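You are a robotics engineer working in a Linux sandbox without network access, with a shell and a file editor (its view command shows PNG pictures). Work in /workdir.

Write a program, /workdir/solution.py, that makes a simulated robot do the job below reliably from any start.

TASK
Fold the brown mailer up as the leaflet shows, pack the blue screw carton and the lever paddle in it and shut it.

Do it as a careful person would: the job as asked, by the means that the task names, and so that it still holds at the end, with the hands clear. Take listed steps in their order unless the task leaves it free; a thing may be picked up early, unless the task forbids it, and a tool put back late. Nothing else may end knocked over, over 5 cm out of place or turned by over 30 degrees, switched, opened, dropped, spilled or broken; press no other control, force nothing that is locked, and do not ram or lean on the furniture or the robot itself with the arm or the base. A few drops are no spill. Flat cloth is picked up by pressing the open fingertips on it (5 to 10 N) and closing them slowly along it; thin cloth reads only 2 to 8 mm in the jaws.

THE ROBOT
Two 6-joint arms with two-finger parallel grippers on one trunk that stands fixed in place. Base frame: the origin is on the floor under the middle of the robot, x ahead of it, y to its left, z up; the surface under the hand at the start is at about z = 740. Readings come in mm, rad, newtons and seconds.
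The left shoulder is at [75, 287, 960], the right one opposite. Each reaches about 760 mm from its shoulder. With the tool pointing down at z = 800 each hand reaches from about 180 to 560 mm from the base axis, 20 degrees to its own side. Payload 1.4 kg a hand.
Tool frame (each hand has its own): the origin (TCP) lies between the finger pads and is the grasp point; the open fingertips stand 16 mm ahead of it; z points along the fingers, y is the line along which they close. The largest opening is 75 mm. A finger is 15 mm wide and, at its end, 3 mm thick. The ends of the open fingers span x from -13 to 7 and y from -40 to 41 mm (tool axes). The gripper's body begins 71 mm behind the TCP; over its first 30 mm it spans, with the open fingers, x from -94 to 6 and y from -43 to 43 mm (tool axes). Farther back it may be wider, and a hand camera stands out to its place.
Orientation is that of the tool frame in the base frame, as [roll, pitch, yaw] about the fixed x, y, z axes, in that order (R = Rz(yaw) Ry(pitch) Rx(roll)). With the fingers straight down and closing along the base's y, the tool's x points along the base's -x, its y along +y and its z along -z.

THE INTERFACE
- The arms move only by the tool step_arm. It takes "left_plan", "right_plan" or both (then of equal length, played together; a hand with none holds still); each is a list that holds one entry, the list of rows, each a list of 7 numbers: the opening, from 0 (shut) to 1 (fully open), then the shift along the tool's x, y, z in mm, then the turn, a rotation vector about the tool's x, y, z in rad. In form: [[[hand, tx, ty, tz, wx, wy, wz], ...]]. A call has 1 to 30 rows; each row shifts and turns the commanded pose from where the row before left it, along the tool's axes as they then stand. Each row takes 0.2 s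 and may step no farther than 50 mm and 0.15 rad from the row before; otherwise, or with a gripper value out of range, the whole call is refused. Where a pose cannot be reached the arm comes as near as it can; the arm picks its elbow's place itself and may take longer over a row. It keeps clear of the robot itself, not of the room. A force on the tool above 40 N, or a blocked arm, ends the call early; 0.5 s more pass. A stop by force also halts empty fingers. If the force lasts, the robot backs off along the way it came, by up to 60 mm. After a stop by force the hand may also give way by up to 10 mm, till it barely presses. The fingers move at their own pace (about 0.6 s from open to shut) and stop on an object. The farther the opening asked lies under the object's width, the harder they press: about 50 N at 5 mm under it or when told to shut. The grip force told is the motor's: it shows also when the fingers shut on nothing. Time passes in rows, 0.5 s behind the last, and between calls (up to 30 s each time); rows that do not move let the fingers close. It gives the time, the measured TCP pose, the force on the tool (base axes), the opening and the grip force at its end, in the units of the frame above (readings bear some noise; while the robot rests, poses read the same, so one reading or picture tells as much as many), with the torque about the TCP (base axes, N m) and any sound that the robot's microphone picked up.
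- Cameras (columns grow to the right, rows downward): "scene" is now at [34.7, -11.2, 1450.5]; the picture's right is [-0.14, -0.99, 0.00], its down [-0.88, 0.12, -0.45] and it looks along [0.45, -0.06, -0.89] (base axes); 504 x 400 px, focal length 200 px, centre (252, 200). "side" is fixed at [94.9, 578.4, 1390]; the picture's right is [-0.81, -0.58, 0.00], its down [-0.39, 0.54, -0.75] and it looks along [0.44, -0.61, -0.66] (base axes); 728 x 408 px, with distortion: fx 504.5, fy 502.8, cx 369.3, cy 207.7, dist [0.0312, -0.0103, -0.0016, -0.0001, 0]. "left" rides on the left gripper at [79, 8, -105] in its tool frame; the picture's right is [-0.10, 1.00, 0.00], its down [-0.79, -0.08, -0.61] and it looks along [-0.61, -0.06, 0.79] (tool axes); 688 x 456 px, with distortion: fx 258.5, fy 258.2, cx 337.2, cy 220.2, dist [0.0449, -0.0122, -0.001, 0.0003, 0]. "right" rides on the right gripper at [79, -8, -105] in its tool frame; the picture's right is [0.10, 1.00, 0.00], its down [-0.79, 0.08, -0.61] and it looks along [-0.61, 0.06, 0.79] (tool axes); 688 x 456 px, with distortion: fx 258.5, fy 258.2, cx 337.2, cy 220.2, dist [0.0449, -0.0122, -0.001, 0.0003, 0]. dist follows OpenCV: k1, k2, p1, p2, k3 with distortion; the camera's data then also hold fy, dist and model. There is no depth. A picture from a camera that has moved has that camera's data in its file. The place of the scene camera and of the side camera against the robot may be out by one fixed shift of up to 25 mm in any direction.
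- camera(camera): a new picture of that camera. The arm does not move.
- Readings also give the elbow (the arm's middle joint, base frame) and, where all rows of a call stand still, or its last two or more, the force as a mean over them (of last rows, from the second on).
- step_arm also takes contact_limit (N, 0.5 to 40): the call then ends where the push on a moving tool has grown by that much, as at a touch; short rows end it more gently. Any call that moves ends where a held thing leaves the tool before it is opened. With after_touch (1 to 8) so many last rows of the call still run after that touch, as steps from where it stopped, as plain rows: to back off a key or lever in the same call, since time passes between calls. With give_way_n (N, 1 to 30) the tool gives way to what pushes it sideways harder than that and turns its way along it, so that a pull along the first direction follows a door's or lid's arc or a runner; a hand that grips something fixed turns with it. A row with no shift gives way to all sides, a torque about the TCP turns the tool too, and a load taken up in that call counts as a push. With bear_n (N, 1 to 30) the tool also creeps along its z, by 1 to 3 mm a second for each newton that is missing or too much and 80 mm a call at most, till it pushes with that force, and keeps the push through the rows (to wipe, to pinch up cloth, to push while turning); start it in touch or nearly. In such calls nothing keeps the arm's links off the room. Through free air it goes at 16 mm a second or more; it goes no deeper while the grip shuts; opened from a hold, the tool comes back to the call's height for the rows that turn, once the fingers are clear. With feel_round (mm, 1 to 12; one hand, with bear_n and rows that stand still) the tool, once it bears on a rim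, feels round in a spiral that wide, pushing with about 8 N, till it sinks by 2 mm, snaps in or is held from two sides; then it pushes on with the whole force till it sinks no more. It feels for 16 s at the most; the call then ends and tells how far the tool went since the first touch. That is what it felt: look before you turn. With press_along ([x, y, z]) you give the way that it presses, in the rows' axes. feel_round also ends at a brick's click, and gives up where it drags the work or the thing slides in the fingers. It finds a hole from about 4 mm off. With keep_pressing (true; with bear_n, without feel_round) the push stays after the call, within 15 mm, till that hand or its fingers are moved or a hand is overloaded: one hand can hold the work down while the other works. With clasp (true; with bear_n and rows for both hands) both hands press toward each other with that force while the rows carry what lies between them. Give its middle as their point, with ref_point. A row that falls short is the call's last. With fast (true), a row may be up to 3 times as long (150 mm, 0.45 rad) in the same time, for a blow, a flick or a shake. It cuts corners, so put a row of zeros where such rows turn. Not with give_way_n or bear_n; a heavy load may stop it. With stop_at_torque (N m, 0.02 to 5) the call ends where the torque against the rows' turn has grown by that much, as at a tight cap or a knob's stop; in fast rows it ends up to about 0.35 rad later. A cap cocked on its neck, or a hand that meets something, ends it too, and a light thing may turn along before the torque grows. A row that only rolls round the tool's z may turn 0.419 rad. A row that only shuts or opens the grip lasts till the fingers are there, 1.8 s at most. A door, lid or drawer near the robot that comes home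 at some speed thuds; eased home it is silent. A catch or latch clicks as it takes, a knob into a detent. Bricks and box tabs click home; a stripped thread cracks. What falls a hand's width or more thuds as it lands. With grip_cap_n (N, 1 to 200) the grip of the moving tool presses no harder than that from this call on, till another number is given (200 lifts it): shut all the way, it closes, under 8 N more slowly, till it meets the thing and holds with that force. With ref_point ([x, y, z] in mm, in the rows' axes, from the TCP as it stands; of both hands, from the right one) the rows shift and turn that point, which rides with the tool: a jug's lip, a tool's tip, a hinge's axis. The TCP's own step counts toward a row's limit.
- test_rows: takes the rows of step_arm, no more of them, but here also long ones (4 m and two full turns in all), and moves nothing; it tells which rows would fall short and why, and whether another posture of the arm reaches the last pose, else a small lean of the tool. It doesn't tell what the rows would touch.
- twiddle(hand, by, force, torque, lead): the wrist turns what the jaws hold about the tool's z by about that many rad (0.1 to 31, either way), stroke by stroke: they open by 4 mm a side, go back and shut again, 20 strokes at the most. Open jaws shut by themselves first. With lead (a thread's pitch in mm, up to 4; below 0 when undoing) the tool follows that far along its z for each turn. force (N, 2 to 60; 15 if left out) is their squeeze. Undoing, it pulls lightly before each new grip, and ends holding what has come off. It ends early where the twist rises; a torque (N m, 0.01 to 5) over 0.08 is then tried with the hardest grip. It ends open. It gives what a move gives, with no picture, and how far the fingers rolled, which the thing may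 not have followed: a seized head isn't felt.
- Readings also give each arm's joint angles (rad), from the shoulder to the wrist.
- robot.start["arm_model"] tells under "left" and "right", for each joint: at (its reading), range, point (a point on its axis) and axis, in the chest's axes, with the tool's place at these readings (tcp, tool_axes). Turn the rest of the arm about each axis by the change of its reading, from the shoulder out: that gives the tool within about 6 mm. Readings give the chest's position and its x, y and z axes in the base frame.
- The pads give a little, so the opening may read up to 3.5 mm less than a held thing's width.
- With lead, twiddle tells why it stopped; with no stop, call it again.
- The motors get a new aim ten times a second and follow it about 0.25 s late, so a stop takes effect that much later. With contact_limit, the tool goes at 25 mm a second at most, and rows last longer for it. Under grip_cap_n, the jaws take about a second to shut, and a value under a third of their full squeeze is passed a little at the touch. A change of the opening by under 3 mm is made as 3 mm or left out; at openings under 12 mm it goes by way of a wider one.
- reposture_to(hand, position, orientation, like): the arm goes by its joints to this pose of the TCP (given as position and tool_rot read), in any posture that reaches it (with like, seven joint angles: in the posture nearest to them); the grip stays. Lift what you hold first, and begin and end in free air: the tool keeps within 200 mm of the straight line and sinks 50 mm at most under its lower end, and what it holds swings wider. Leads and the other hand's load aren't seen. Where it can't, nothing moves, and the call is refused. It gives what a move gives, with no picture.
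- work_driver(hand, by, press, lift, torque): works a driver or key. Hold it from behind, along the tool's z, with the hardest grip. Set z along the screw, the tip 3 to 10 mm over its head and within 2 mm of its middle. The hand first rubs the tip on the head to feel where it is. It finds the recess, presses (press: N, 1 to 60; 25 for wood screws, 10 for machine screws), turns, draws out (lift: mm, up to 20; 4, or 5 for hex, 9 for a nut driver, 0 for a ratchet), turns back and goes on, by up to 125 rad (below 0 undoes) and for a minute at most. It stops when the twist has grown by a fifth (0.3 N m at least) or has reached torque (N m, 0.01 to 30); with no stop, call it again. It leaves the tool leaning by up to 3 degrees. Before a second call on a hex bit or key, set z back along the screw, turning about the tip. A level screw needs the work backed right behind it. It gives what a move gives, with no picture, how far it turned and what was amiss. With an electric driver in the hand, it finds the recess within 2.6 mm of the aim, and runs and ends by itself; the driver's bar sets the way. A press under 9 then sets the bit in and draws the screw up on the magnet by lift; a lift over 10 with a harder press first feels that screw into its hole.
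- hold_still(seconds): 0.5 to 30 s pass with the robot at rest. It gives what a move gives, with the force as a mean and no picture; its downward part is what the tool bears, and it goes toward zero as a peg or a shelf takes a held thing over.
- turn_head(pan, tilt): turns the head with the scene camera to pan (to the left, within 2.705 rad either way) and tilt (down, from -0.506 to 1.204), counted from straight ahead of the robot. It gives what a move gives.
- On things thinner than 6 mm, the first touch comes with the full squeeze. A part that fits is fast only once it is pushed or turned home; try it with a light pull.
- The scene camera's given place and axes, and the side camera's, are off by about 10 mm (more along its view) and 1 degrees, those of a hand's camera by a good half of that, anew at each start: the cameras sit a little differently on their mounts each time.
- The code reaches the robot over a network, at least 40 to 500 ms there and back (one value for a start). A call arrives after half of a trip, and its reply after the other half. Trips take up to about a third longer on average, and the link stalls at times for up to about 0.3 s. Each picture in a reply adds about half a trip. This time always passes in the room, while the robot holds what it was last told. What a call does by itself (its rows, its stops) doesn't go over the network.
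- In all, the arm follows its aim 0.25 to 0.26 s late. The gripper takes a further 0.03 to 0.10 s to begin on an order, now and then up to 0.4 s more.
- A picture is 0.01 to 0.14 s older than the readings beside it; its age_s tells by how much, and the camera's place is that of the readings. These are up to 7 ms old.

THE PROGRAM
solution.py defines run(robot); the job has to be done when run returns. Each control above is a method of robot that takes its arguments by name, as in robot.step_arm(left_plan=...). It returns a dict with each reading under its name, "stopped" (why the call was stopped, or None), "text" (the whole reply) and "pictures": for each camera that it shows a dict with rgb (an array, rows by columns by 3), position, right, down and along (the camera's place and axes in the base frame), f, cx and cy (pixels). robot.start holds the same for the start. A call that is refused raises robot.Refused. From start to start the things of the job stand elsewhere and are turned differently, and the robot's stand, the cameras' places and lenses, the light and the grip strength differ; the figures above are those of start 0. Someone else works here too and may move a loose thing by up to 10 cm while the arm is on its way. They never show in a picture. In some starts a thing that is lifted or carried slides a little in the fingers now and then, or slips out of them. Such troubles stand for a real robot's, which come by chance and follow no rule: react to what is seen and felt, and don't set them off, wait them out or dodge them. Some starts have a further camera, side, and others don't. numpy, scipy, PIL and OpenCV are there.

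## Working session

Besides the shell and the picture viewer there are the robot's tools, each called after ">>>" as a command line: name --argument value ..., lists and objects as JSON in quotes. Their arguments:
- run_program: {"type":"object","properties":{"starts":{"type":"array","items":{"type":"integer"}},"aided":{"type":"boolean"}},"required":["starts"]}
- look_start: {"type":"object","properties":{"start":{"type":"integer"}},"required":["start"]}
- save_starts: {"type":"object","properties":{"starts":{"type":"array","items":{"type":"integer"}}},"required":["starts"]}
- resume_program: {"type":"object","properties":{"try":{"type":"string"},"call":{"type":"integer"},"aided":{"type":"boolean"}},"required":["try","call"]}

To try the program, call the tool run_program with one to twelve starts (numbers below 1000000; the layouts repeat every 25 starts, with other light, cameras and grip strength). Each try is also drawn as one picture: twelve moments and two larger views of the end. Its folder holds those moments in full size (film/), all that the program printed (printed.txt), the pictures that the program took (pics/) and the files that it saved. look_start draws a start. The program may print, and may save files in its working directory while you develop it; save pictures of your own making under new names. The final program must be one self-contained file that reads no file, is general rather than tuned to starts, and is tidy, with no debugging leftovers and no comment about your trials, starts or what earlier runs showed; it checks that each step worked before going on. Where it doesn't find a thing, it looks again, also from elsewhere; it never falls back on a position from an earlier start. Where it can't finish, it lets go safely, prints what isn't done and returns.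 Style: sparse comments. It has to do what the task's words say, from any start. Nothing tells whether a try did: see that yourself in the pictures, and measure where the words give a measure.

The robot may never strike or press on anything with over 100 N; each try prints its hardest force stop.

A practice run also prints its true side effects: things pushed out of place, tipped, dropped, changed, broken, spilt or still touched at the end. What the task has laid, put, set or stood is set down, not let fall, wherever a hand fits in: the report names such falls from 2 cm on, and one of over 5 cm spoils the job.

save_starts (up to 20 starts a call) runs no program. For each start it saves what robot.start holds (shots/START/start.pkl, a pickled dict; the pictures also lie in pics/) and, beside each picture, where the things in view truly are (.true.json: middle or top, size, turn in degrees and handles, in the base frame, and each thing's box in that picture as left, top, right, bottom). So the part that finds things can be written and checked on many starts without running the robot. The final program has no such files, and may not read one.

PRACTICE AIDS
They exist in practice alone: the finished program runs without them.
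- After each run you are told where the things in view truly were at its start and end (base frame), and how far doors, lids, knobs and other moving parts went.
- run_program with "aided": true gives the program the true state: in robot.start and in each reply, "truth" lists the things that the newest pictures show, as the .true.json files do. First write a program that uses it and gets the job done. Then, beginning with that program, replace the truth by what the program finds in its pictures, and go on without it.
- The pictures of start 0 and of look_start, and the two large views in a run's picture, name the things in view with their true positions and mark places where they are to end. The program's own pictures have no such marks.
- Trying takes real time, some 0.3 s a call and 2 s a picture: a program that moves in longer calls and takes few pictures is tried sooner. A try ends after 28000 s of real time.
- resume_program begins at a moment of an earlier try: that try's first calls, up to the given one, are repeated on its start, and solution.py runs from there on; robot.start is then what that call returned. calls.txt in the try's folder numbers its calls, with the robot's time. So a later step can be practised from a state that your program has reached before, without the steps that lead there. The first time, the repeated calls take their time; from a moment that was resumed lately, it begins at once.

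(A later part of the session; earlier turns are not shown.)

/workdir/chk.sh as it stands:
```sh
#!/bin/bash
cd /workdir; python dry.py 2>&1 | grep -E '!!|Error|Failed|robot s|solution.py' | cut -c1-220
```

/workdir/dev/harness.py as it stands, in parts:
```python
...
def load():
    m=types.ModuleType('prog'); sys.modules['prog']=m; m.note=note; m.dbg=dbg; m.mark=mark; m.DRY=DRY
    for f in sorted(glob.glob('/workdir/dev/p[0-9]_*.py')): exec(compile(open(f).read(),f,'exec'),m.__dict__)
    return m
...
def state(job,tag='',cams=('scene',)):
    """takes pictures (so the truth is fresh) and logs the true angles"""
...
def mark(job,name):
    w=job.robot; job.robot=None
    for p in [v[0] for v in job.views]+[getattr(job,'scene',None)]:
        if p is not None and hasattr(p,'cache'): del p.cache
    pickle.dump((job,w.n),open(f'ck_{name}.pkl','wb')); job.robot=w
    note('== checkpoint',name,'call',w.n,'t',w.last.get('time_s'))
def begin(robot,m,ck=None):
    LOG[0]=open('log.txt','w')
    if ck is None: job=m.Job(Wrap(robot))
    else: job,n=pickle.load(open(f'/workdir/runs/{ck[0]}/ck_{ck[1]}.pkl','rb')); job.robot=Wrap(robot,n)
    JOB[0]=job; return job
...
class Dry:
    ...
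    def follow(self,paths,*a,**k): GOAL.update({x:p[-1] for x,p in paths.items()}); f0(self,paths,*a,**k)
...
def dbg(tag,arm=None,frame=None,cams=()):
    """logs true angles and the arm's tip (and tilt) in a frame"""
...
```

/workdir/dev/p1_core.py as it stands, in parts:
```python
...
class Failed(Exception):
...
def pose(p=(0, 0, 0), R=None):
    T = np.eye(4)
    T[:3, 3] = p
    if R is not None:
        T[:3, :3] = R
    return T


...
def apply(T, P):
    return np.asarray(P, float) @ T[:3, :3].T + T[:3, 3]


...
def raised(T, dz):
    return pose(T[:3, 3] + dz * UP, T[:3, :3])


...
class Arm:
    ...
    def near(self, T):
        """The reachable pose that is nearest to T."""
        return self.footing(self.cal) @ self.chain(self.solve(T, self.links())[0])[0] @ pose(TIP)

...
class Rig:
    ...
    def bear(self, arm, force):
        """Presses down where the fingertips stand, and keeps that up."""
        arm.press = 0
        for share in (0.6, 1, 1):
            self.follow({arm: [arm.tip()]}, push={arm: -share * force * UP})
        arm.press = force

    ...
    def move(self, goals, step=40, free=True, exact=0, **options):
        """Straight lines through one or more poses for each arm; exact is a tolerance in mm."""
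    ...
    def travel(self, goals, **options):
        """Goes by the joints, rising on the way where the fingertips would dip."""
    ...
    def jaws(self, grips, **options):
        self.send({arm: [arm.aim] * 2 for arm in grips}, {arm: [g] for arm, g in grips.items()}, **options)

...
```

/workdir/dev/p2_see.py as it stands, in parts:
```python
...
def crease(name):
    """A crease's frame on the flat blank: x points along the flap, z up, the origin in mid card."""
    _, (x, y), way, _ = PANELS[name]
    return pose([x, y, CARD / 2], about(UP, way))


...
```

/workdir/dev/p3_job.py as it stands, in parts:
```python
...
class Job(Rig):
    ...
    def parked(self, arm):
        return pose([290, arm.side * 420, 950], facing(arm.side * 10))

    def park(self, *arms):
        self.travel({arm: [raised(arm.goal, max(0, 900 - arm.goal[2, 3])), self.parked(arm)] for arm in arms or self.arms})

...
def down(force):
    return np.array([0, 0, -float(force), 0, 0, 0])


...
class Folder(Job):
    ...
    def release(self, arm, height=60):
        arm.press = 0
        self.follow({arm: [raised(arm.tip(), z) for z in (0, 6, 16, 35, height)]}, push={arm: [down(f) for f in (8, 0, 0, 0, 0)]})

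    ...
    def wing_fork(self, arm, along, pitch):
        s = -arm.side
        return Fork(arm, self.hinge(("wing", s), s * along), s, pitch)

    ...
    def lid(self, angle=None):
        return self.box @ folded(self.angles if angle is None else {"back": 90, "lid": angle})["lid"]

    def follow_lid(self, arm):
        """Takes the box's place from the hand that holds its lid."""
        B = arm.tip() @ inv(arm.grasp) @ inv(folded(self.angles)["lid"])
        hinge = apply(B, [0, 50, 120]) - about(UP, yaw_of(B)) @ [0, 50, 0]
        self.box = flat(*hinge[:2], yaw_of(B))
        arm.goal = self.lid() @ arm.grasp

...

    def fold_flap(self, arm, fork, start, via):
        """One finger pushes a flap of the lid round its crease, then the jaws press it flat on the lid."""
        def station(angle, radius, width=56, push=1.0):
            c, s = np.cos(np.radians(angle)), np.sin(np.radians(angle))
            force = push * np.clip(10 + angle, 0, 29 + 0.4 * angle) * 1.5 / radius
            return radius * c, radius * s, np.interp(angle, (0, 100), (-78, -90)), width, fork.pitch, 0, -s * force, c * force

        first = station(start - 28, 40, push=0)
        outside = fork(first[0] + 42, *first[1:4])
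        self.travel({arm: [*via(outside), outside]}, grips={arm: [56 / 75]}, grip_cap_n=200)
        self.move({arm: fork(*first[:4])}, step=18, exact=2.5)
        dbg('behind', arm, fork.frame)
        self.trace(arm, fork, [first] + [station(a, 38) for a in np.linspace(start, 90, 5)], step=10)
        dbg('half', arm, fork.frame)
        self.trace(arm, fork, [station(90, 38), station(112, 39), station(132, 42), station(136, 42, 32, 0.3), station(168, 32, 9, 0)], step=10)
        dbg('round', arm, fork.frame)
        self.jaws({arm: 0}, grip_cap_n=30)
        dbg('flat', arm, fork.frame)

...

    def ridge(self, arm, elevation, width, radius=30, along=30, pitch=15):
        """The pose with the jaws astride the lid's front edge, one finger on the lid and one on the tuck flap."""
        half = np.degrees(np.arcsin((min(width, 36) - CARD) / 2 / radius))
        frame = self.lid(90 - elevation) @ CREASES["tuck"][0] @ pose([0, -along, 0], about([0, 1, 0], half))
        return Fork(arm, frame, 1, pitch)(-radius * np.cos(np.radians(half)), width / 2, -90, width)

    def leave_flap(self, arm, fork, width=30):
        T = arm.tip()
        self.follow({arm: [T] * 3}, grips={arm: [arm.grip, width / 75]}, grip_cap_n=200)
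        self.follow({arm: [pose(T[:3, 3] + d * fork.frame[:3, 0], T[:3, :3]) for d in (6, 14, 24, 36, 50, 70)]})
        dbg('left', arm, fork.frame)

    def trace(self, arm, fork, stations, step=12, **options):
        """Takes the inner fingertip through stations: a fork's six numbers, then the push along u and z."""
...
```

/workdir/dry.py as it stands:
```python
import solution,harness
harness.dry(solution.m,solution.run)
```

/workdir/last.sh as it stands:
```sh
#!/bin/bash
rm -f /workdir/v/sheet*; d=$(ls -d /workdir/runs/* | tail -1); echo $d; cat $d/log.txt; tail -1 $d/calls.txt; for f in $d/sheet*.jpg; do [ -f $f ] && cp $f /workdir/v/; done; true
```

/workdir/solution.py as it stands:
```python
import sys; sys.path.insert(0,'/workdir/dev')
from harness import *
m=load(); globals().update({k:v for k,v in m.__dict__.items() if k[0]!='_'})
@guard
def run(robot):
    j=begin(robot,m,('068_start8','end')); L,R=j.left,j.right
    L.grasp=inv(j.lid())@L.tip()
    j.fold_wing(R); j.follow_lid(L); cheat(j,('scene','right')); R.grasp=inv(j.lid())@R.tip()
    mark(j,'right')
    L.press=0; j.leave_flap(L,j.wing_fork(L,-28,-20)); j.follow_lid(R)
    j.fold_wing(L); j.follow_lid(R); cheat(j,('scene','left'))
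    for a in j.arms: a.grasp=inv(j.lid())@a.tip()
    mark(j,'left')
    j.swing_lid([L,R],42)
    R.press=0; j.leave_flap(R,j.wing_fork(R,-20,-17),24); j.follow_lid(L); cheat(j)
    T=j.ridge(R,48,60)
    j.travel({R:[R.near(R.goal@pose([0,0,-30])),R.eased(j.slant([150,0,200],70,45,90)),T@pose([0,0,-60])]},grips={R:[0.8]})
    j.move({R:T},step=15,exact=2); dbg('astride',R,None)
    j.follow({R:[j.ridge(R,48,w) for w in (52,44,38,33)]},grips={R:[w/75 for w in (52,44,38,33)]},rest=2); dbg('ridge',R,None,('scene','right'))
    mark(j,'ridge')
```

View /workdir/v/sheet0.jpg

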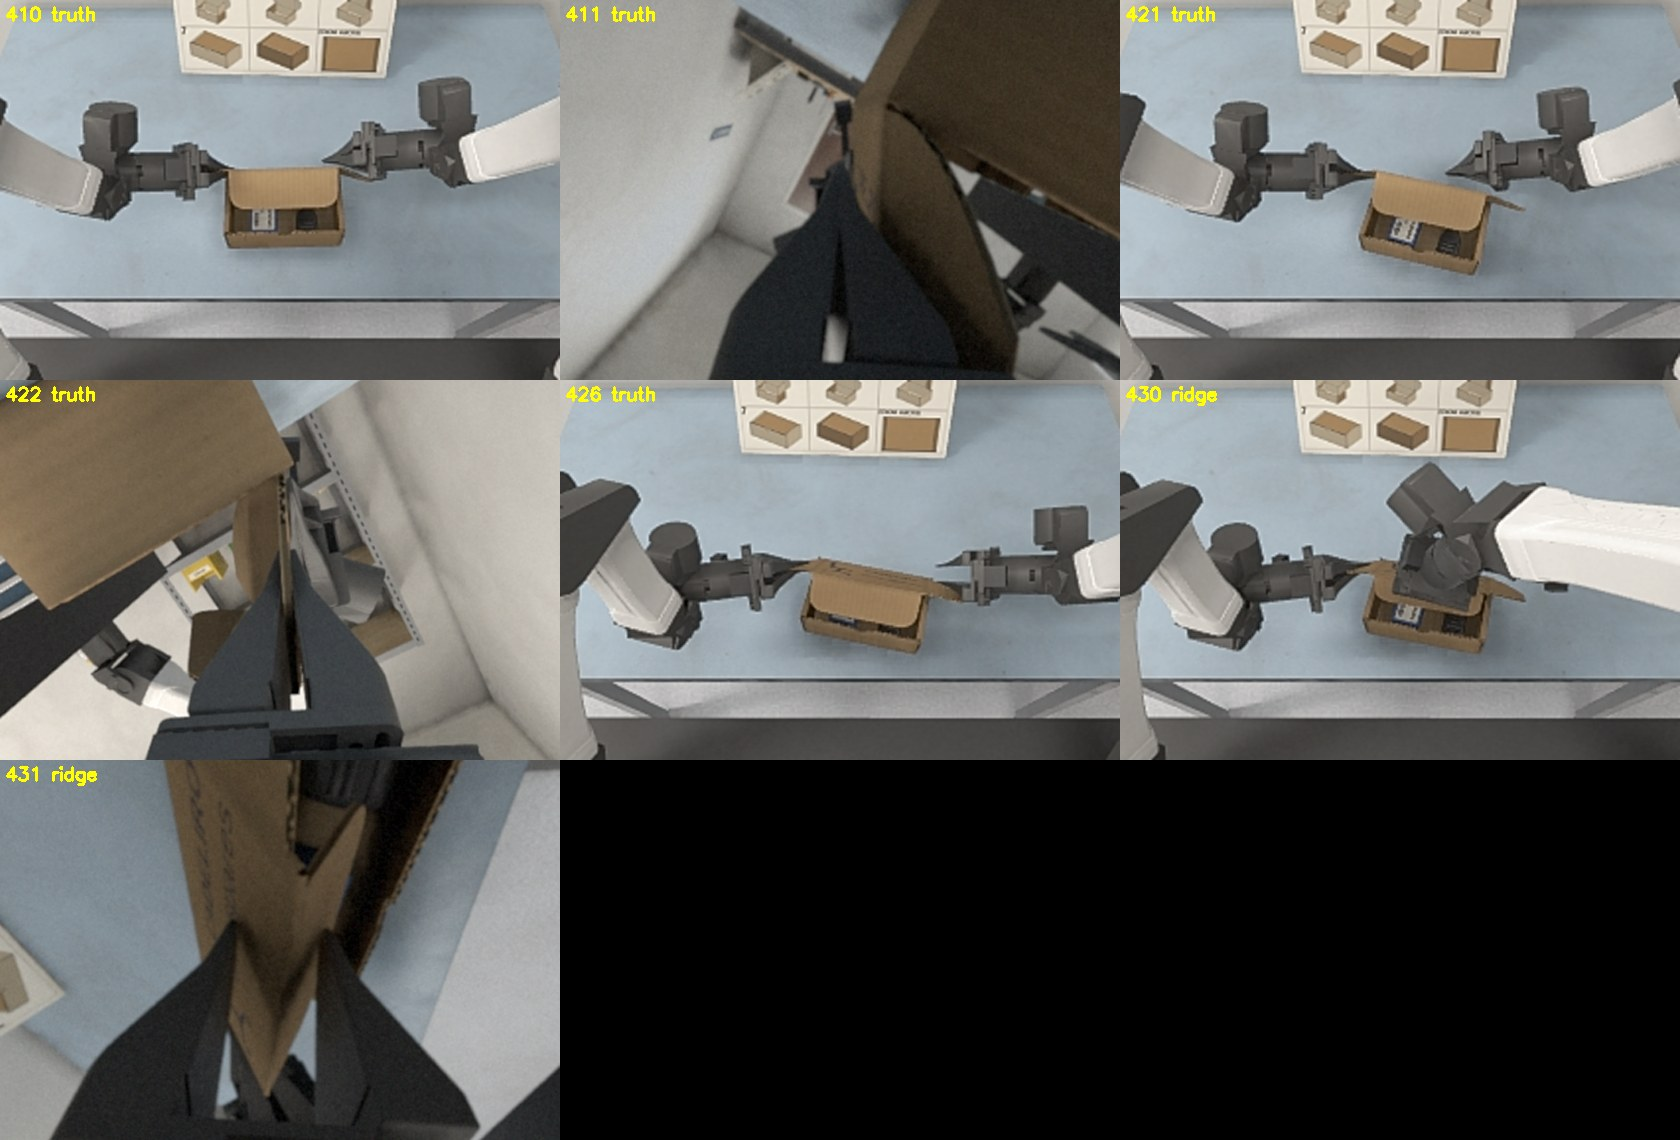

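```bash
cd /workdir; python - <<'E'
s=open('dev/p3_job.py').read()
a=s.index("    def fold_flap"); b=s.index("    def ridge")
s=s[:a]+'''    def fold_flap(self, arm, holder, crease, start, stiffness):
        """One finger pushes a flap of the lid round its crease, then the jaws press it flat on the lid.

        crease gives the flap's fork for the box as it then stands.
        """
        def station(angle, radius, width=56, push=1.0):
            c, s = np.cos(np.radians(angle)), np.sin(np.radians(angle))
            force = push * np.clip(20 + angle, 0, 29 + 0.4 * angle) * stiffness / radius
            return radius * c, radius * s, np.interp(angle, (0, 100), (-78, -90)), width, fork.pitch, 0, -s * force, c * force

        fork = crease()
        first = station(start - 26, 44, push=0)
        outside = fork(first[0] + 36, *first[1:4])
        self.travel({arm: [arm.near(outside @ pose([0, 0, -30])), outside]}, grips={arm: [56 / 75]}, grip_cap_n=200)
        self.move({arm: fork(*first[:4])}, step=18, exact=2.5)
        angle, radius, push = start - 26, 44, 1.0
        for _ in range(10):
            self.trace(arm, fork, [station(angle, radius, push=push), station(min(angle + 32, 134), 41, push=push)], step=9)
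            self.follow_lid(holder)
            fork = crease()
            u, _, z = apply(inv(fork.frame), arm.tip()[:3, 3]) + [0, 0, 28]
            before, angle, radius = angle, np.degrees(np.arctan2(z, u)), np.hypot(u, z)
            dbg(f'arc {angle:.0f} {radius:.0f} {push:.1f}', arm, fork.frame)
            push += 0.4 * (angle < before + 16)
            if angle > 124:
                break
        self.trace(arm, fork, [station(angle, radius), station(136, 42, 34, 0.3), station(168, 32, 9, 0)], step=10)
        self.jaws({arm: 0}, grip_cap_n=30)
        self.follow_lid(holder)
        dbg('flat', arm, fork.frame)
        return arm.opening > 3.7

    def fold_wing(self, arm, holder):
        if not self.fold_flap(arm, holder, lambda: self.wing_fork(arm, -16, -17), 0, 2.0):
            raise Failed("wing")
        arm.grasp = inv(self.lid()) @ arm.tip()
        self.bear(arm, 12)

'''+s[b:]
open('dev/p3_job.py','w').write(s)
E
sed -i 's/j.fold_wing(R); j.follow_lid(L);/j.bear(L,14); j.fold_wing(R,L);/; s/j.fold_wing(L); j.follow_lid(R);/j.fold_wing(L,R);/; s/j.wing_fork(R,-20,-17)/j.wing_fork(R,-16,-17)/' solution.py; sed -i 's/        return arm.opening > 3.7/        return arm.opening > 3.7 or DRY[0]/' dev/p3_job.py; ./chk.sh
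```

```text
 robot s 57.400000000000006
```

>>> resume_program --try "068_start8" --call 403 --aided true

```text
start 8: the program ran to its end; ended at 781 s after 18 calls; force stops 0; side effects: spares lid is still touched; spares left dust is still touched; spares right dust is still touched; picture: runs/070_start8/film.png
truly, at the start (base frame, mm): brown mailer middle [426.0, -13.0, 741.0], turned -79.0 degrees; blue screw carton middle [332.0, 430.0, 750.0], turned -137.0 degrees; brown mailer inside top [430.0, -12.0, 743.0], turned -79.0 degrees; lever paddle middle [528.0, -310.0, 748.0], turned -148.0 degrees; brown mailer left inner wall middle [388.0, 180.0, 741.0], turned to 0.0 degrees (shut 90.0, open 0.0); brown mailer right front ear middle [361.0, -143.0, 741.0], turned to -0.0 degrees (shut 90.0, open 0.0); brown mailer left wall top middle [395.0, 146.0, 741.0], turned to 0.0 degrees (shut 90.0, open 0.0); brown mailer left outer wall middle [402.0, 111.0, 741.0], turned to -0.0 degrees (shut 90.0, open 0.0); brown mailer front wall middle [339.0, -30.0, 741.0], turned to 0.0 degrees (shut 90.0, open 0.0); brown mailer left front ear middle [318.0, 83.0, 741.0], turned to -0.0 degrees (shut 90.0, open 0.0); brown mailer right outer wall middle [450.0, -137.0, 741.0], turned to -0.0 degrees (shut 90.0, open 0.0); brown mailer right wall top middle [456.0, -172.0, 741.0], turned to 0.0 degrees (shut 90.0, open 0.0); brown mailer left back ear middle [490.0, 116.0, 741.0], turned to 0.0 degrees (shut 90.0, open 0.0); brown mailer right inner wall middle [463.0, -207.0, 741.0], turned to 0.0 degrees (shut 90.0, open 0.0); brown mailer right back ear middle [534.0, -109.0, 741.0], turned to 0.0 degrees (shut 90.0, open 0.0); brown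 mailer back wall middle [513.0, 4.0, 741.0], turned to -0.0 degrees (shut 90.0, open 0.0)
truly, at the end (base frame, mm): brown mailer middle [387.0, 12.0, 741.0], turned -91.0 degrees; blue screw carton middle [388.0, 47.0, 753.0], turned 178.0 degrees; brown mailer inside top [391.0, 12.0, 743.0], turned -91.0 degrees; lever paddle middle [384.0, -27.0, 752.0], turned 179.0 degrees; brown mailer left lid wing middle [414.0, 118.0, 854.0], turned to 4.6 degrees (shut 90.0, open 0.0); brown mailer right lid wing middle [408.0, -93.0, 851.0], turned to 16.9 degrees (shut 90.0, open 0.0); brown mailer left wall top middle [387.0, 102.0, 807.0], turned to 82.6 degrees (shut 90.0, open 0.0); brown mailer lid middle [415.0, 12.0, 854.0], turned to 28.6 degrees (shut 90.0, open 0.0); brown mailer left inner wall middle [387.0, 98.0, 775.0], turned to 96.7 degrees (shut 90.0, open 0.0); brown mailer right wall top middle [386.0, -78.0, 807.0], turned to 87.1 degrees (shut 90.0, open 0.0); brown mailer left outer wall middle [387.0, 105.0, 774.0], turned to 89.6 degrees (shut 90.0, open 0.0); brown mailer tuck flap middle [366.0, 12.0, 884.0], turned to 99.4 degrees (shut 90.0, open 0.0); brown mailer right inner wall middle [386.0, -75.0, 775.0], turned to 92.7 degrees (shut 90.0, open 0.0); brown mailer right outer wall middle [386.0, -82.0, 774.0], turned to 89.6 degrees (shut 90.0, open 0.0); brown mailer back wall middle [443.0, 11.0, 774.0], turned to 90.8 degrees (shut 90.0, open 0.0); brown mailer front wall middle [330.0, 12.0, 774.0], turned to 89.5 degrees (shut 90.0, open 0.0)
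truly, parts that move: brown mailer left inner wall turns from 90 (shut) to 0 (open) degrees: 0 at the start, 0 to 96.7 on the way, 96.7 at the end; brown mailer right front ear turns from 90 (shut) to 0 (open) degrees: -0 at the start, -0 to -0 on the way, -0 at the end; brown mailer left wall top turns from 90 (shut) to 0 (open) degrees: 0 at the start, 0 to 82.6 on the way, 82.6 at the end; brown mailer left outer wall turns from 90 (shut) to 0 (open) degrees: -0 at the start, -0 to 89.6 on the way, 89.6 at the end; brown mailer front wall turns from 90 (shut) to 0 (open) degrees: 0 at the start, 0 to 89.5 on the way, 89.5 at the end; brown mailer left front ear turns from 90 (shut) to 0 (open) degrees: -0 at the start, -0 to 89.5 on the way, 89.5 at the end; brown mailer right outer wall turns from 90 (shut) to 0 (open) degrees: -0 at the start, -0 to 90.4 on the way, 89.6 at the end; brown mailer right wall top turns from 90 (shut) to 0 (open) degrees: 0 at the start, 0 to 87.8 on the way, 87.1 at the end
```

```bash
cd /workdir; cat > l2.sh <<'E'
#!/bin/bash
/workdir/last.sh | sed -E 's/(Lbe|Lfe|Rbe|Rfe|Linner|Rinner|Louter|Router|Lwall top|Rwall top)=[0-9]+ ?//g; s/\.0([],])/\1/g'; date
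E
chmod +x l2.sh; ./l2.sh
```

```text
/workdir/runs/070_start8
#410 arc 1 50 1.0 | box [400, 7, 741] -86.0 0 | back=91 lid=28 Rwing=6 tuck flap=100
     tip [ 49.7   2.1 -27. ] goal [ 48.5  -0.4 -24. ] rot err [1.7 0.  0.1] F [ 2.4 13.7  5.7] open 55.8 grip 0.1
#411 arc 20 47 1.0 | box [400, 7, 741] -86.0 0 | back=90 lid=29 Rwing=20 tuck flap=100
     tip [ 44.2   0.3 -12.1] goal [38.4 -0.3 -5.9] rot err [ 1.7 -1.   0.6] F [ 0.1 16.   3.2] open 55.5 grip 0.0
#412 arc 24 41 1.0 | box [399, 7, 741] -86.0 0 | back=90 lid=29 Rwing=22 tuck flap=100
     tip [ 37.5   1.6 -11.3] goal [28.1 -0.4  3.6] rot err [ 3.9 -1.4  1.4] F [-3.9 13.2  5. ] open 55.4 grip 0.1
#413 arc 27 37 1.4 | box [397, 8, 741] -87.0 0 | back=91 lid=28 Rwing=22 tuck flap=100
     tip [ 32.9   1.8 -11. ] goal [25.4 -0.5  5. ] rot err [ 3.6 -1.4  1.4] F [-3.2 12.8  6.9] open 55.4 grip 0.0
#414 arc 31 36 1.8 | box [396, 8, 741] -88.0 0 | back=91 lid=28 Rwing=22 tuck flap=100
     tip [30.4  4.6 -9.6] goal [24.1 -0.1  7.2] rot err [ 4.3 -1.3  0.7] F [-1.  13.6  4.4] open 55.4 grip 0.1
#415 arc 36 33 2.2 | box [394, 9, 741] -88.0 0 | back=91 lid=28 Rwing=22 tuck flap=100
     tip [26.5  4.8 -8.8] goal [20.2 -0.6  7.5] rot err [ 4.2 -1.3  0.2] F [-2.6 14.6  4.5] open 55.3 grip 0.1
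#416 arc 40 29 2.6 | box [393, 9, 741] -89.0 0 | back=91 lid=28 Rwing=23 tuck flap=100
     tip [22.2  5.1 -9.5] goal [17.3 -0.8  8.3] rot err [ 4.7 -1.3  0.9] F [-4.  10.5  3.7] open 55.3 grip 0.0
#417 arc 48 26 3.0 | box [390, 10, 741] -90.0 0 | back=91 Lwing=2 lid=28 Rwing=22 tuck flap=100
     tip [17.6  9.2 -8.7] goal [15.4 -0.3 10.4] rot err [ 5.5 -0.6 -0.5] F [-4.6 12.3  6.1] open 55.3 grip 0.0
#418 arc 62 19 3.4 | box [388, 11, 741] -90.0 0 | back=91 Lwing=2 lid=28 Rwing=22 tuck flap=100
     tip [  9.    9.9 -10.8] goal [ 8.9 -0.7 10.8] rot err [ 5.7 -0.5 -0.4] F [-6.9 11.2  8.3] open 55.3 grip 0.0
#419 arc 109 16 3.8 | box [385, 14, 741] -92.0 0 | back=91 Lwing=2 lid=29 Rwing=16 tuck flap=99
     tip [ -5.   15.9 -13.2] goal [-1.5 -0.8 11.2] rot err [ 6.5  0.1 -2.1] F [-9.3 11.   8.5] open 55.5 grip 0.1
#421 flat | box [387, 12, 741] -91.0 0 | back=91 Lwing=4 lid=29 Rwing=17 tuck flap=99
     tip [-28.5   1.3  -8.3] goal [-31.3   0.    2.2] rot err [ 1.3 -1.2  0.4] F [-1.8 -5.7 -8. ] open 0.0 grip 43.2
Traceback (most recent call last):
  File "/workdir/dev/harness.py", line 70, in run
    try: f(robot)
         ~^^^^^^^
  File "solution.py", line 8, in run
    j.bear(L,14); j.fold_wing(R,L); cheat(j,('scene','right')); R.grasp=inv(j.lid())@R.tip()
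                  ~~~~~~~~~~~^^^^^
  File "/workdir/dev/p3_job.py", line 468, in fold_wing
    raise Failed("wing")
prog.Failed: wing

== checkpoint end call 421 t 780.8
real s 128.3 {'step_arm': array([ 18., 128.,  30.])}
421 780.8 s step_arm
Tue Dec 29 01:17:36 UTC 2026
```

```bash
cd /workdir; sed -i 's/    j.bear(L,14); j.fold_wing(R,L);/    j.swing_lid([L],0); j.bear(L,14); j.follow_lid(L); j.fold_wing(R,L);/' solution.py; ./chk.sh
```

```text
 robot s 62.800000000000004
```

>>> resume_program --try "068_start8" --call 403 --aided true

```text
start 8: the program ran to its end; ended at 826 s after 48 calls; force stops 0; side effects: spares lid is still touched; spares flap is still touched; spares left dust is still touched; picture: runs/071_start8/film.png
truly, at the start (base frame, mm): brown mailer middle [426.0, -13.0, 741.0], turned -79.0 degrees; blue screw carton middle [332.0, 430.0, 750.0], turned -137.0 degrees; brown mailer inside top [430.0, -12.0, 743.0], turned -79.0 degrees; lever paddle middle [528.0, -310.0, 748.0], turned -148.0 degrees; brown mailer left inner wall middle [388.0, 180.0, 741.0], turned to 0.0 degrees (shut 90.0, open 0.0); brown mailer right front ear middle [361.0, -143.0, 741.0], turned to -0.0 degrees (shut 90.0, open 0.0); brown mailer left wall top middle [395.0, 146.0, 741.0], turned to 0.0 degrees (shut 90.0, open 0.0); brown mailer left outer wall middle [402.0, 111.0, 741.0], turned to -0.0 degrees (shut 90.0, open 0.0); brown mailer front wall middle [339.0, -30.0, 741.0], turned to 0.0 degrees (shut 90.0, open 0.0); brown mailer left front ear middle [318.0, 83.0, 741.0], turned to -0.0 degrees (shut 90.0, open 0.0); brown mailer right outer wall middle [450.0, -137.0, 741.0], turned to -0.0 degrees (shut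 90.0, open 0.0); brown mailer right wall top middle [456.0, -172.0, 741.0], turned to 0.0 degrees (shut 90.0, open 0.0); brown mailer left back ear middle [490.0, 116.0, 741.0], turned to 0.0 degrees (shut 90.0, open 0.0); brown mailer right inner wall middle [463.0, -207.0, 741.0], turned to 0.0 degrees (shut 90.0, open 0.0); brown mailer right back ear middle [534.0, -109.0, 741.0], turned to 0.0 degrees (shut 90.0, open 0.0); brown mailer back wall middle [513.0, 4.0, 741.0], turned to -0.0 degrees (shut 90.0, open 0.0)
truly, at the end (base frame, mm): brown mailer middle [407.0, 6.0, 741.0], turned -82.0 degrees; blue screw carton middle [403.0, 40.0, 753.0], turned -172.0 degrees; lever paddle middle [407.0, -32.0, 751.0], turned -172.0 degrees; brown mailer left lid wing middle [412.0, 65.0, 842.0], turned to 172.0 degrees (shut 90.0, open 0.0); brown mailer tuck flap middle [372.0, 0.0, 856.0], turned to 110.4 degrees (shut 90.0, open 0.0); brown mailer left wall top middle [394.0, 95.0, 807.0], turned to 82.5 degrees (shut 90.0, open 0.0); brown mailer lid middle [422.0, 8.0, 845.0], turned to 44.9 degrees (shut 90.0, open 0.0); brown mailer right lid wing middle [418.0, -70.0, 828.0], turned to 103.3 degrees (shut 90.0, open 0.0); brown mailer left outer wall middle [393.0, 98.0, 774.0], turned to 89.6 degrees (shut 90.0, open 0.0); brown mailer right wall top middle [420.0, -84.0, 807.0], turned to 80.8 degrees (shut 90.0, open 0.0); brown mailer back wall middle [462.0, 14.0, 774.0], turned to 91.2 degrees (shut 90.0, open 0.0); brown mailer front wall middle [351.0, -3.0, 774.0], turned to 89.5 degrees (shut 90.0, open 0.0); brown mailer right inner wall middle [420.0, -80.0, 776.0], turned to 98.4 degrees (shut 90.0, open 0.0); brown mailer right front ear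 middle [389.0, -88.0, 773.0], turned to 89.5 degrees (shut 90.0, open 0.0); brown mailer right outer wall middle [421.0, -87.0, 774.0], turned to 89.6 degrees (shut 90.0, open 0.0); leaflet middle [823.0, 7.0, 873.0], turned -92.0 degrees
truly, parts that move: brown mailer left inner wall turns from 90 (shut) to 0 (open) degrees: 0 at the start, 0 to 96.8 on the way, 96.8 at the end; brown mailer right front ear turns from 90 (shut) to 0 (open) degrees: -0 at the start, -0 to 89.5 on the way, 89.5 at the end; brown mailer left wall top turns from 90 (shut) to 0 (open) degrees: 0 at the start, 0 to 82.6 on the way, 82.5 at the end; brown mailer left outer wall turns from 90 (shut) to 0 (open) degrees: -0 at the start, -0 to 89.6 on the way, 89.6 at the end; brown mailer front wall turns from 90 (shut) to 0 (open) degrees: 0 at the start, 0 to 89.5 on the way, 89.5 at the end; brown mailer left front ear turns from 90 (shut) to 0 (open) degrees: -0 at the start, -0 to 89.5 on the way, 89.5 at the end; brown mailer right outer wall turns from 90 (shut) to 0 (open) degrees: -0 at the start, -0 to 89.6 on the way, 89.6 at the end; brown mailer right wall top turns from 90 (shut) to 0 (open) degrees: 0 at the start, 0 to 80.9 on the way, 80.8 at the end
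```

```bash
cd /workdir; ./l2.sh
```

```text
/workdir/runs/071_start8
#404 swung | box [401, 6, 741] -85.0 0 | back=90 front=90 lid=2 tuck flap=100
     tip [-70.9  52.5 102.7] goal [-71.3  49.8 103.3] rot err [-0.5 -0.   0.7] F [-4.3 11.4 -7.4] open 2.5 grip 28.6
#410 arc 13 45 1.0 | box [399, 7, 742] -86.0 0 | back=90 lid=2 Rwing=10 tuck flap=100
     tip [ 43.6  -0.8 -17.6] goal [ 46.1   0.  -23.1] rot err [-0.8  0.4 -0.6] F [2.5 7.9 9.1] open 55.8 grip 0.1
#411 arc 37 44 1.0 | box [396, 9, 742] -88.0 0 | back=90 Lwing=3 lid=2 Rwing=21 tuck flap=100
     tip [35.2  0.1 -1.1] goal [31.8  0.  -0.1] rot err [ 0.6 -0.7 -0.6] F [1.7 9.2 6.1] open 55.7 grip 0.0
#412 arc 50 35 1.0 | box [395, 9, 742] -89.0 0 | back=90 Lwing=4 lid=2 Rwing=32 tuck flap=100
     tip [22.5  1.8 -0.7] goal [16.2  0.  10.4] rot err [ 2.7 -0.9  0.7] F [  1.2  -0.2 -10.6] open 55.7 grip 0.1
#413 arc 79 34 1.4 | box [395, 9, 742] -89.0 0 | back=90 Lwing=4 lid=2 Rwing=68 tuck flap=100
     tip [6.4 3.  5.4] goal [ 6.2  0.  12.3] rot err [2.4 0.  0.1] F [  3.6  -0.1 -14.2] open 55.7 grip 0.0
#414 arc 118 36 1.4 | box [397, 8, 742] -87.0 0 | back=90 Lwing=3 lid=2 Rwing=130 tuck flap=100
     tip [-16.8   6.3   4.1] goal [-13.7   0.   11.3] rot err [ 3.   0.3 -0.5] F [ -0.4  -1.7 -18.6] open 55.9 grip 0.0
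#415 arc 149 37 1.4 | box [400, 7, 742] -86.0 0 | back=90 lid=2 Rwing=162 tuck flap=100
     tip [-31.5   8.3  -9.2] goal [-28.4   0.    2.1] rot err [ 4.4  0.2 -0.4] F [-5.1 -4.7 -2.1] open 56.0 grip 1.1
#417 flat | box [401, 7, 742] -85.0 0 | back=90 Rwing=172 tuck flap=99
     tip [-30.   -3.4   6.9] goal [-31.3   0.    2.2] rot err [-1.7 -0.2  0.5] F [  1.8  -0.7 -15.9] open 6.5 grip 47.4
#422 truth | box [401, 7, 742] -85.0 0 | back=90 Rwing=172 tuck flap=99
     believed box was off by [0.4 5.2] 0.3
== checkpoint right call 422 t 778.0
#424 left | box [401, 7, 742] -85.0 0 | back=90 Rwing=172 tuck flap=99
     tip [63.1  1.4  0.6] goal [57.9  3.8  2.4] rot err [-0.4 -0.7  0.1] F [  7.5   2.2 -15.2] open 30.2 grip 0.1
#429 arc 9 47 1.0 | box [402, 7, 742] -86.0 0 | back=90 Lwing=19 Rwing=172 tuck flap=99
     tip [ 46.6  -0.  -20.4] goal [ 47.    0.  -22.5] rot err [-0.8  0.2 -0.1] F [-0.9 -6.8 13.1] open 56.2 grip 0.1
#430 arc 43 47 1.0 | box [402, 7, 741] -86.0 0 | back=90 Lwing=51 Rwing=172 tuck flap=99
     tip [34.9 -0.2  4.2] goal [34.2  0.  -0.7] rot err [ 0.3  0.1 -0. ] F [ 0.2 -6.9 10.4] open 56.2 grip 0.0
#431 arc 78 46 1.0 | box [402, 7, 742] -86.0 0 | back=90 Lwing=83 Rwing=172 tuck flap=99
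     tip [ 9.5 -0.7 17.1] goal [12.4  0.  11.6] rot err [0.5 1.  0.5] F [  0.5   2.1 -12. ] open 56.3 grip 0.1
#432 arc 115 44 1.0 | box [402, 8, 742] -86.0 0 | back=90 Lwing=117 Rwing=172 tuck flap=99
     tip [-18.3  -2.5  11.8] goal [-14.1   0.   10.5] rot err [-0.4  0.5  0.2] F [ -2.    2.3 -14.5] open 56.4 grip 0.3
#433 arc 144 39 1.0 | box [403, 8, 742] -86.0 0 | back=90 Lwing=144 Rwing=172 tuck flap=98
     tip [-31.5  -5.2  -4.8] goal [-28.5   0.    1.6] rot err [-2.4 -0.1  0.4] F [ -5.6   3.5 -12.7] open 56.5 grip 1.1
#435 flat | box [402, 7, 742] -86.0 0 | back=91 Lwing=172 Rwing=172 tuck flap=97
     tip [-27.4   3.    1.6] goal [-31.3   0.    2.2] rot err [-0.2 -0.5 -1.1] F [ -1.    3.6 -12.3] open 6.2 grip 47.9
#440 truth | box [402, 7, 742] -86.0 0 | back=91 Lwing=172 Rwing=172 tuck flap=97
     believed box was off by [ 0.1 -1.7] 0.9
== checkpoint left call 440 t 805.4
#441 swung | box [401, 7, 741] -85.0 0 | back=91 Lwing=172 lid=43 Rwing=172 tuck flap=97
     tip [-55.8  18.4  98.2] goal [-56.5  23.6  94.9] rot err [ 1.2 -0.3 -0.9] F [  2.   -2.8 -15.9] open 6.0 grip 28.0
#443 left | box [404, 6, 741] -83.0 0 | back=91 Lwing=172 lid=44 Rwing=103 tuck flap=97
     tip [38.6 -5.4  4.9] goal [39.3 -4.9  7.4] rot err [ 0.8 -0.2 -0.3] F [ 15.1   9.1 -13.7] open 24.1 grip 0.1
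#444 truth | box [404, 6, 741] -83.0 0 | back=91 front=90 Lwing=172 lid=44 Rwing=103 tuck flap=97
     believed box was off by [-0.  -8.9] -3.7
#448 astride | box [404, 6, 741] -83.0 0 | back=91 front=90 Lwing=172 lid=45 Rwing=103 tuck flap=99
     tip [ 29.6 -12.5 122.6] goal [ 30.  -13.1 123.2] rot err [-0.4  0.   0. ] F [-4.3  7.2  1.9] open 60.2 grip 0.4
#451 ridge | box [407, 6, 741] -82.0 0 | back=91 front=90 Lwing=172 lid=45 Rwing=103 tuck flap=110
     tip [ 30.7 -13.5 123.1] goal [ 30.  -11.5 122.5] rot err [-0.4 -0.1  0.3] F [  8.8 -13.8  -0.6] open 33.3 grip 0.4
== checkpoint ridge call 451 t 825.1
== checkpoint end call 451 t 825.1
real s 392.2 {'step_arm': array([ 41., 373.,  74.]), 'camera': array([ 7., 18.,  0.])}
451 825.9 s camera
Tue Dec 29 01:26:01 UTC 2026
```

```bash
cd /workdir
cat > solution.py <<'E'
import sys; sys.path.insert(0,'/workdir/dev')
from harness import *
m=load(); globals().update({k:v for k,v in m.__dict__.items() if k[0]!='_'})
@guard
def run(robot):
    j=begin(robot,m,('071_start8','ridge')); L,R=j.left,j.right
    j.follow({R:[j.ridge(R,47,29)]*2},grips={R:[29/75]}); dbg('ridge',R,None)
    L.press=0; j.leave_flap(L,j.wing_fork(L,-16,-17),24); j.travel({L:[L.near(L.goal@pose([0,0,-30])),j.parked(L)]}); dbg('L gone',R,None)
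    for es in ((43,39,35),(32,29,26),(23,20)):
        j.follow({R:[j.ridge(R,e,29) for e in es]},push={R:down(2)}); dbg(f'e {es[-1]}',R,None)
    mark(j,'entered')
    T=R.tip(); w=R.opening
    back=T[:3,1]*np.sign(T[:3,1]@j.box[:3,1])
    j.follow({R:[pose(T[:3,3]-back*(x-w)/2,T[:3,:3]) for x in (40,51,62)]},grips={R:[x/75 for x in (40,51,62)]},push={R:down(2)}); dbg('opened',R,None)
    G=inv(j.lid(70))@R.goal
    j.follow({R:[pose((j.lid(a)@G)[:3,3]*0+apply(j.lid(a)@inv(j.lid(70)),R.goal[:3,3]+back*31)-back*31,T[:3,:3]) for a in (74,78,82,86,90)]},push={R:[down(f) for f in (2,3,4,5,6)]}); dbg('down',R,None)
    for f in (10,18):
        j.follow({R:[raised(R.tip(),-2)]},push={R:down(f)},rest=2); dbg(f'press {f}',R,None)
    j.release(R,70); j.park(R); state(j,'end')
E
./chk.sh
```

```text
  !! clearance arms/platform [333.1  14.5] ['run:16']
  !! clearance arms/platform [363.9   7.9] ['run:18']
  !! clearance arms/platform [382.7  -4.9] ['run:18']
  !! clearance arms/platform [295.   11.3] ['run:19', 'release:187']
 robot s 28.200000000000003
```

>>> resume_program --try "071_start8" --call 451 --aided true

```text
start 8: the program ran to its end; ended at 858 s after 14 calls; force stops 0; side effects: none; picture: runs/072_start8/film.png
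truly, at the start (base frame, mm): brown mailer middle [426.0, -13.0, 741.0], turned -79.0 degrees; blue screw carton middle [332.0, 430.0, 750.0], turned -137.0 degrees; brown mailer inside top [430.0, -12.0, 743.0], turned -79.0 degrees; lever paddle middle [528.0, -310.0, 748.0], turned -148.0 degrees; brown mailer left inner wall middle [388.0, 180.0, 741.0], turned to 0.0 degrees (shut 90.0, open 0.0); brown mailer right front ear middle [361.0, -143.0, 741.0], turned to -0.0 degrees (shut 90.0, open 0.0); brown mailer left wall top middle [395.0, 146.0, 741.0], turned to 0.0 degrees (shut 90.0, open 0.0); brown mailer left outer wall middle [402.0, 111.0, 741.0], turned to -0.0 degrees (shut 90.0, open 0.0); brown mailer front wall middle [339.0, -30.0, 741.0], turned to 0.0 degrees (shut 90.0, open 0.0); brown mailer left front ear middle [318.0, 83.0, 741.0], turned to -0.0 degrees (shut 90.0, open 0.0); brown mailer right outer wall middle [450.0, -137.0, 741.0], turned to -0.0 degrees (shut 90.0, open 0.0); brown mailer right wall top middle [456.0, -172.0, 741.0], turned to 0.0 degrees (shut 90.0, open 0.0); brown mailer left back ear middle [490.0, 116.0, 741.0], turned to 0.0 degrees (shut 90.0, open 0.0); brown mailer right inner wall middle [463.0, -207.0, 741.0], turned to 0.0 degrees (shut 90.0, open 0.0); brown mailer right back ear middle [534.0, -109.0, 741.0], turned to 0.0 degrees (shut 90.0, open 0.0); brown mailer back wall middle [513.0, 4.0, 741.0], turned to -0.0 degrees (shut 90.0, open 0.0)
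truly, at the end (base frame, mm): brown mailer middle [433.0, -15.0, 741.0], turned -70.0 degrees; blue screw carton middle [421.0, 17.0, 753.0], turned -161.0 degrees; brown mailer inside top [437.0, -13.0, 743.0], turned -70.0 degrees; lever paddle middle [440.0, -55.0, 751.0], turned -161.0 degrees; brown mailer right wall top middle [464.0, -100.0, 807.0], turned to 80.8 degrees (shut 90.0, open 0.0); brown mailer right lid wing middle [468.0, -84.0, 843.0], turned to 103.1 degrees (shut 90.0, open 0.0); brown mailer right outer wall middle [465.0, -103.0, 774.0], turned to 89.6 degrees (shut 90.0, open 0.0); brown mailer left lid wing middle [416.0, 60.0, 843.0], turned to 103.1 degrees (shut 90.0, open 0.0); brown mailer left wall top middle [403.0, 70.0, 807.0], turned to 82.5 degrees (shut 90.0, open 0.0); brown mailer right inner wall middle [463.0, -96.0, 776.0], turned to 98.5 degrees (shut 90.0, open 0.0); brown mailer left outer wall middle [401.0, 73.0, 774.0], turned to 89.6 degrees (shut 90.0, open 0.0); brown mailer tuck flap middle [410.0, -23.0, 890.0], turned to 84.2 degrees (shut 90.0, open 0.0); brown mailer front wall middle [381.0, -34.0, 774.0], turned to 90.7 degrees (shut 90.0, open 0.0)
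truly, parts that move: brown mailer left inner wall turns from 90 (shut) to 0 (open) degrees: 0 at the start, 0 to 96.8 on the way, 96.8 at the end; brown mailer right front ear turns from 90 (shut) to 0 (open) degrees: -0 at the start, -0 to 89.5 on the way, 89.5 at the end; brown mailer left wall top turns from 90 (shut) to 0 (open) degrees: 0 at the start, 0 to 82.6 on the way, 82.5 at the end; brown mailer left outer wall turns from 90 (shut) to 0 (open) degrees: -0 at the start, -0 to 89.6 on the way, 89.6 at the end; brown mailer front wall turns from 90 (shut) to 0 (open) degrees: 0 at the start, 0 to 91.2 on the way, 90.7 at the end; brown mailer left front ear turns from 90 (shut) to 0 (open) degrees: -0 at the start, -0 to 89.5 on the way, 89.5 at the end; brown mailer right outer wall turns from 90 (shut) to 0 (open) degrees: -0 at the start, -0 to 89.7 on the way, 89.6 at the end; brown mailer right wall top turns from 90 (shut) to 0 (open) degrees: 0 at the start, 0 to 80.9 on the way, 80.8 at the end
```

```bash
cd /workdir; ./l2.sh
```

```text
/workdir/runs/072_start8
#452 ridge | box [407, 6, 741] -81.0 0 | back=91 front=90 Lwing=172 lid=45 Rwing=103 tuck flap=114
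     tip [ 30.6 -13.7 125.1] goal [ 30.  -10.3 120.8] rot err [-0.6  0.2 -0.5] F [  8.7 -12.8  -2.6] open 30.1 grip 0.5
#454 left | box [413, 8, 741] -81.0 0 | front=90 Lwing=106 lid=42 Rwing=103 tuck flap=115
     tip [45.6  0.6  9.9] goal [43.7  3.2  6.1] rot err [ 0.4 -0.  -0.3] F [  7.5 -10.6  -6.2] open 23.6 grip 0.0
#455 L gone | box [413, 8, 741] -81.0 0 | back=91 front=90 Lwing=106 lid=42 Rwing=103 tuck flap=115
     tip [ 27.9  -6.5 128.2] goal [ 30.  -10.3 120.8] rot err [ 1.3  0.9 -0.7] F [  7.4 -10.8  -1.2] open 27.3 grip 0.6
#456 e 35 | box [412, 8, 741] -81.0 0 | back=91 front=90 Lwing=103 lid=60 Rwing=103 tuck flap=110
     tip [ 29.5 -22.7 105.4] goal [ 30.  -20.1 105.7] rot err [-0.9  0.1  0.2] F [ 10.8 -13.   -0.8] open 27.3 grip 0.6
#457 e 26 | box [412, 7, 741] -81.0 0 | back=91 front=90 Lwing=103 lid=70 Rwing=103 tuck flap=109
     tip [ 30.1 -30.5  88.9] goal [ 30.  -25.3  93.3] rot err [-0.6  0.1  0.4] F [-2.8  2.3 -6.1] open 27.4 grip 0.6
#458 e 20 | box [412, 7, 741] -81.0 0 | back=91 front=90 Lwing=103 lid=75 Rwing=103 tuck flap=109
     tip [ 30.8 -32.6  80.1] goal [ 30.  -27.7  84.6] rot err [-1.  -0.4  0.3] F [ 1.1 -0.5 -8. ] open 27.4 grip 0.8
== checkpoint entered call 458 t 842.9
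#459 opened | box [411, 7, 747] -81.0 5 | back=91 front=89 Lwing=103 lid=56 Rwing=103 tuck flap=108
     tip [ 27.7 -29.6  87.8] goal [ 31.  -45.2  68.3] rot err [ 4.8  1.9 -1.5] F [ -1.9  -2.  -10. ] open 61.3 grip 0.1
#460 down | box [416, 13, 741] -82.0 0 | back=91 front=91 Lwing=103 lid=54 Rwing=103 tuck flap=106
     tip [ 19.2 -19.5  86.4] goal [ 31.  -48.4  39.8] rot err [ 9.5  5.  -2.9] F [ -3.9   3.7 -24.4] open 60.5 grip 0.0
#461 press 10 | box [416, 13, 741] -82.0 0 | back=91 front=91 Lwing=103 lid=54 Rwing=103 tuck flap=106
     tip [ 20.8 -18.7  87.2] goal [ 19.2 -19.5  84.4] rot err [ 0.3 -0.2 -0.2] F [ -0.9   1.1 -19. ] open 60.7 grip 0.0
#462 press 18 | box [416, 13, 742] -82.0 0 | back=91 front=91 Lwing=103 lid=54 Rwing=103 tuck flap=105
     tip [ 21.6 -22.9  81.9] goal [ 20.8 -18.7  85.2] rot err [-1.   0.   0.3] F [ -1.6   2.6 -25.7] open 60.5 grip 0.1
#465 end | box [433, -15, 741] -70.0 0 | front=91 Lwing=103 Rwing=103 tuck flap=84
== checkpoint end call 465 t 856.9
real s 92.1 {'step_arm': array([13., 91., 31.]), 'camera': array([1., 1., 0.])}
465 857.2 s camera
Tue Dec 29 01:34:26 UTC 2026
```

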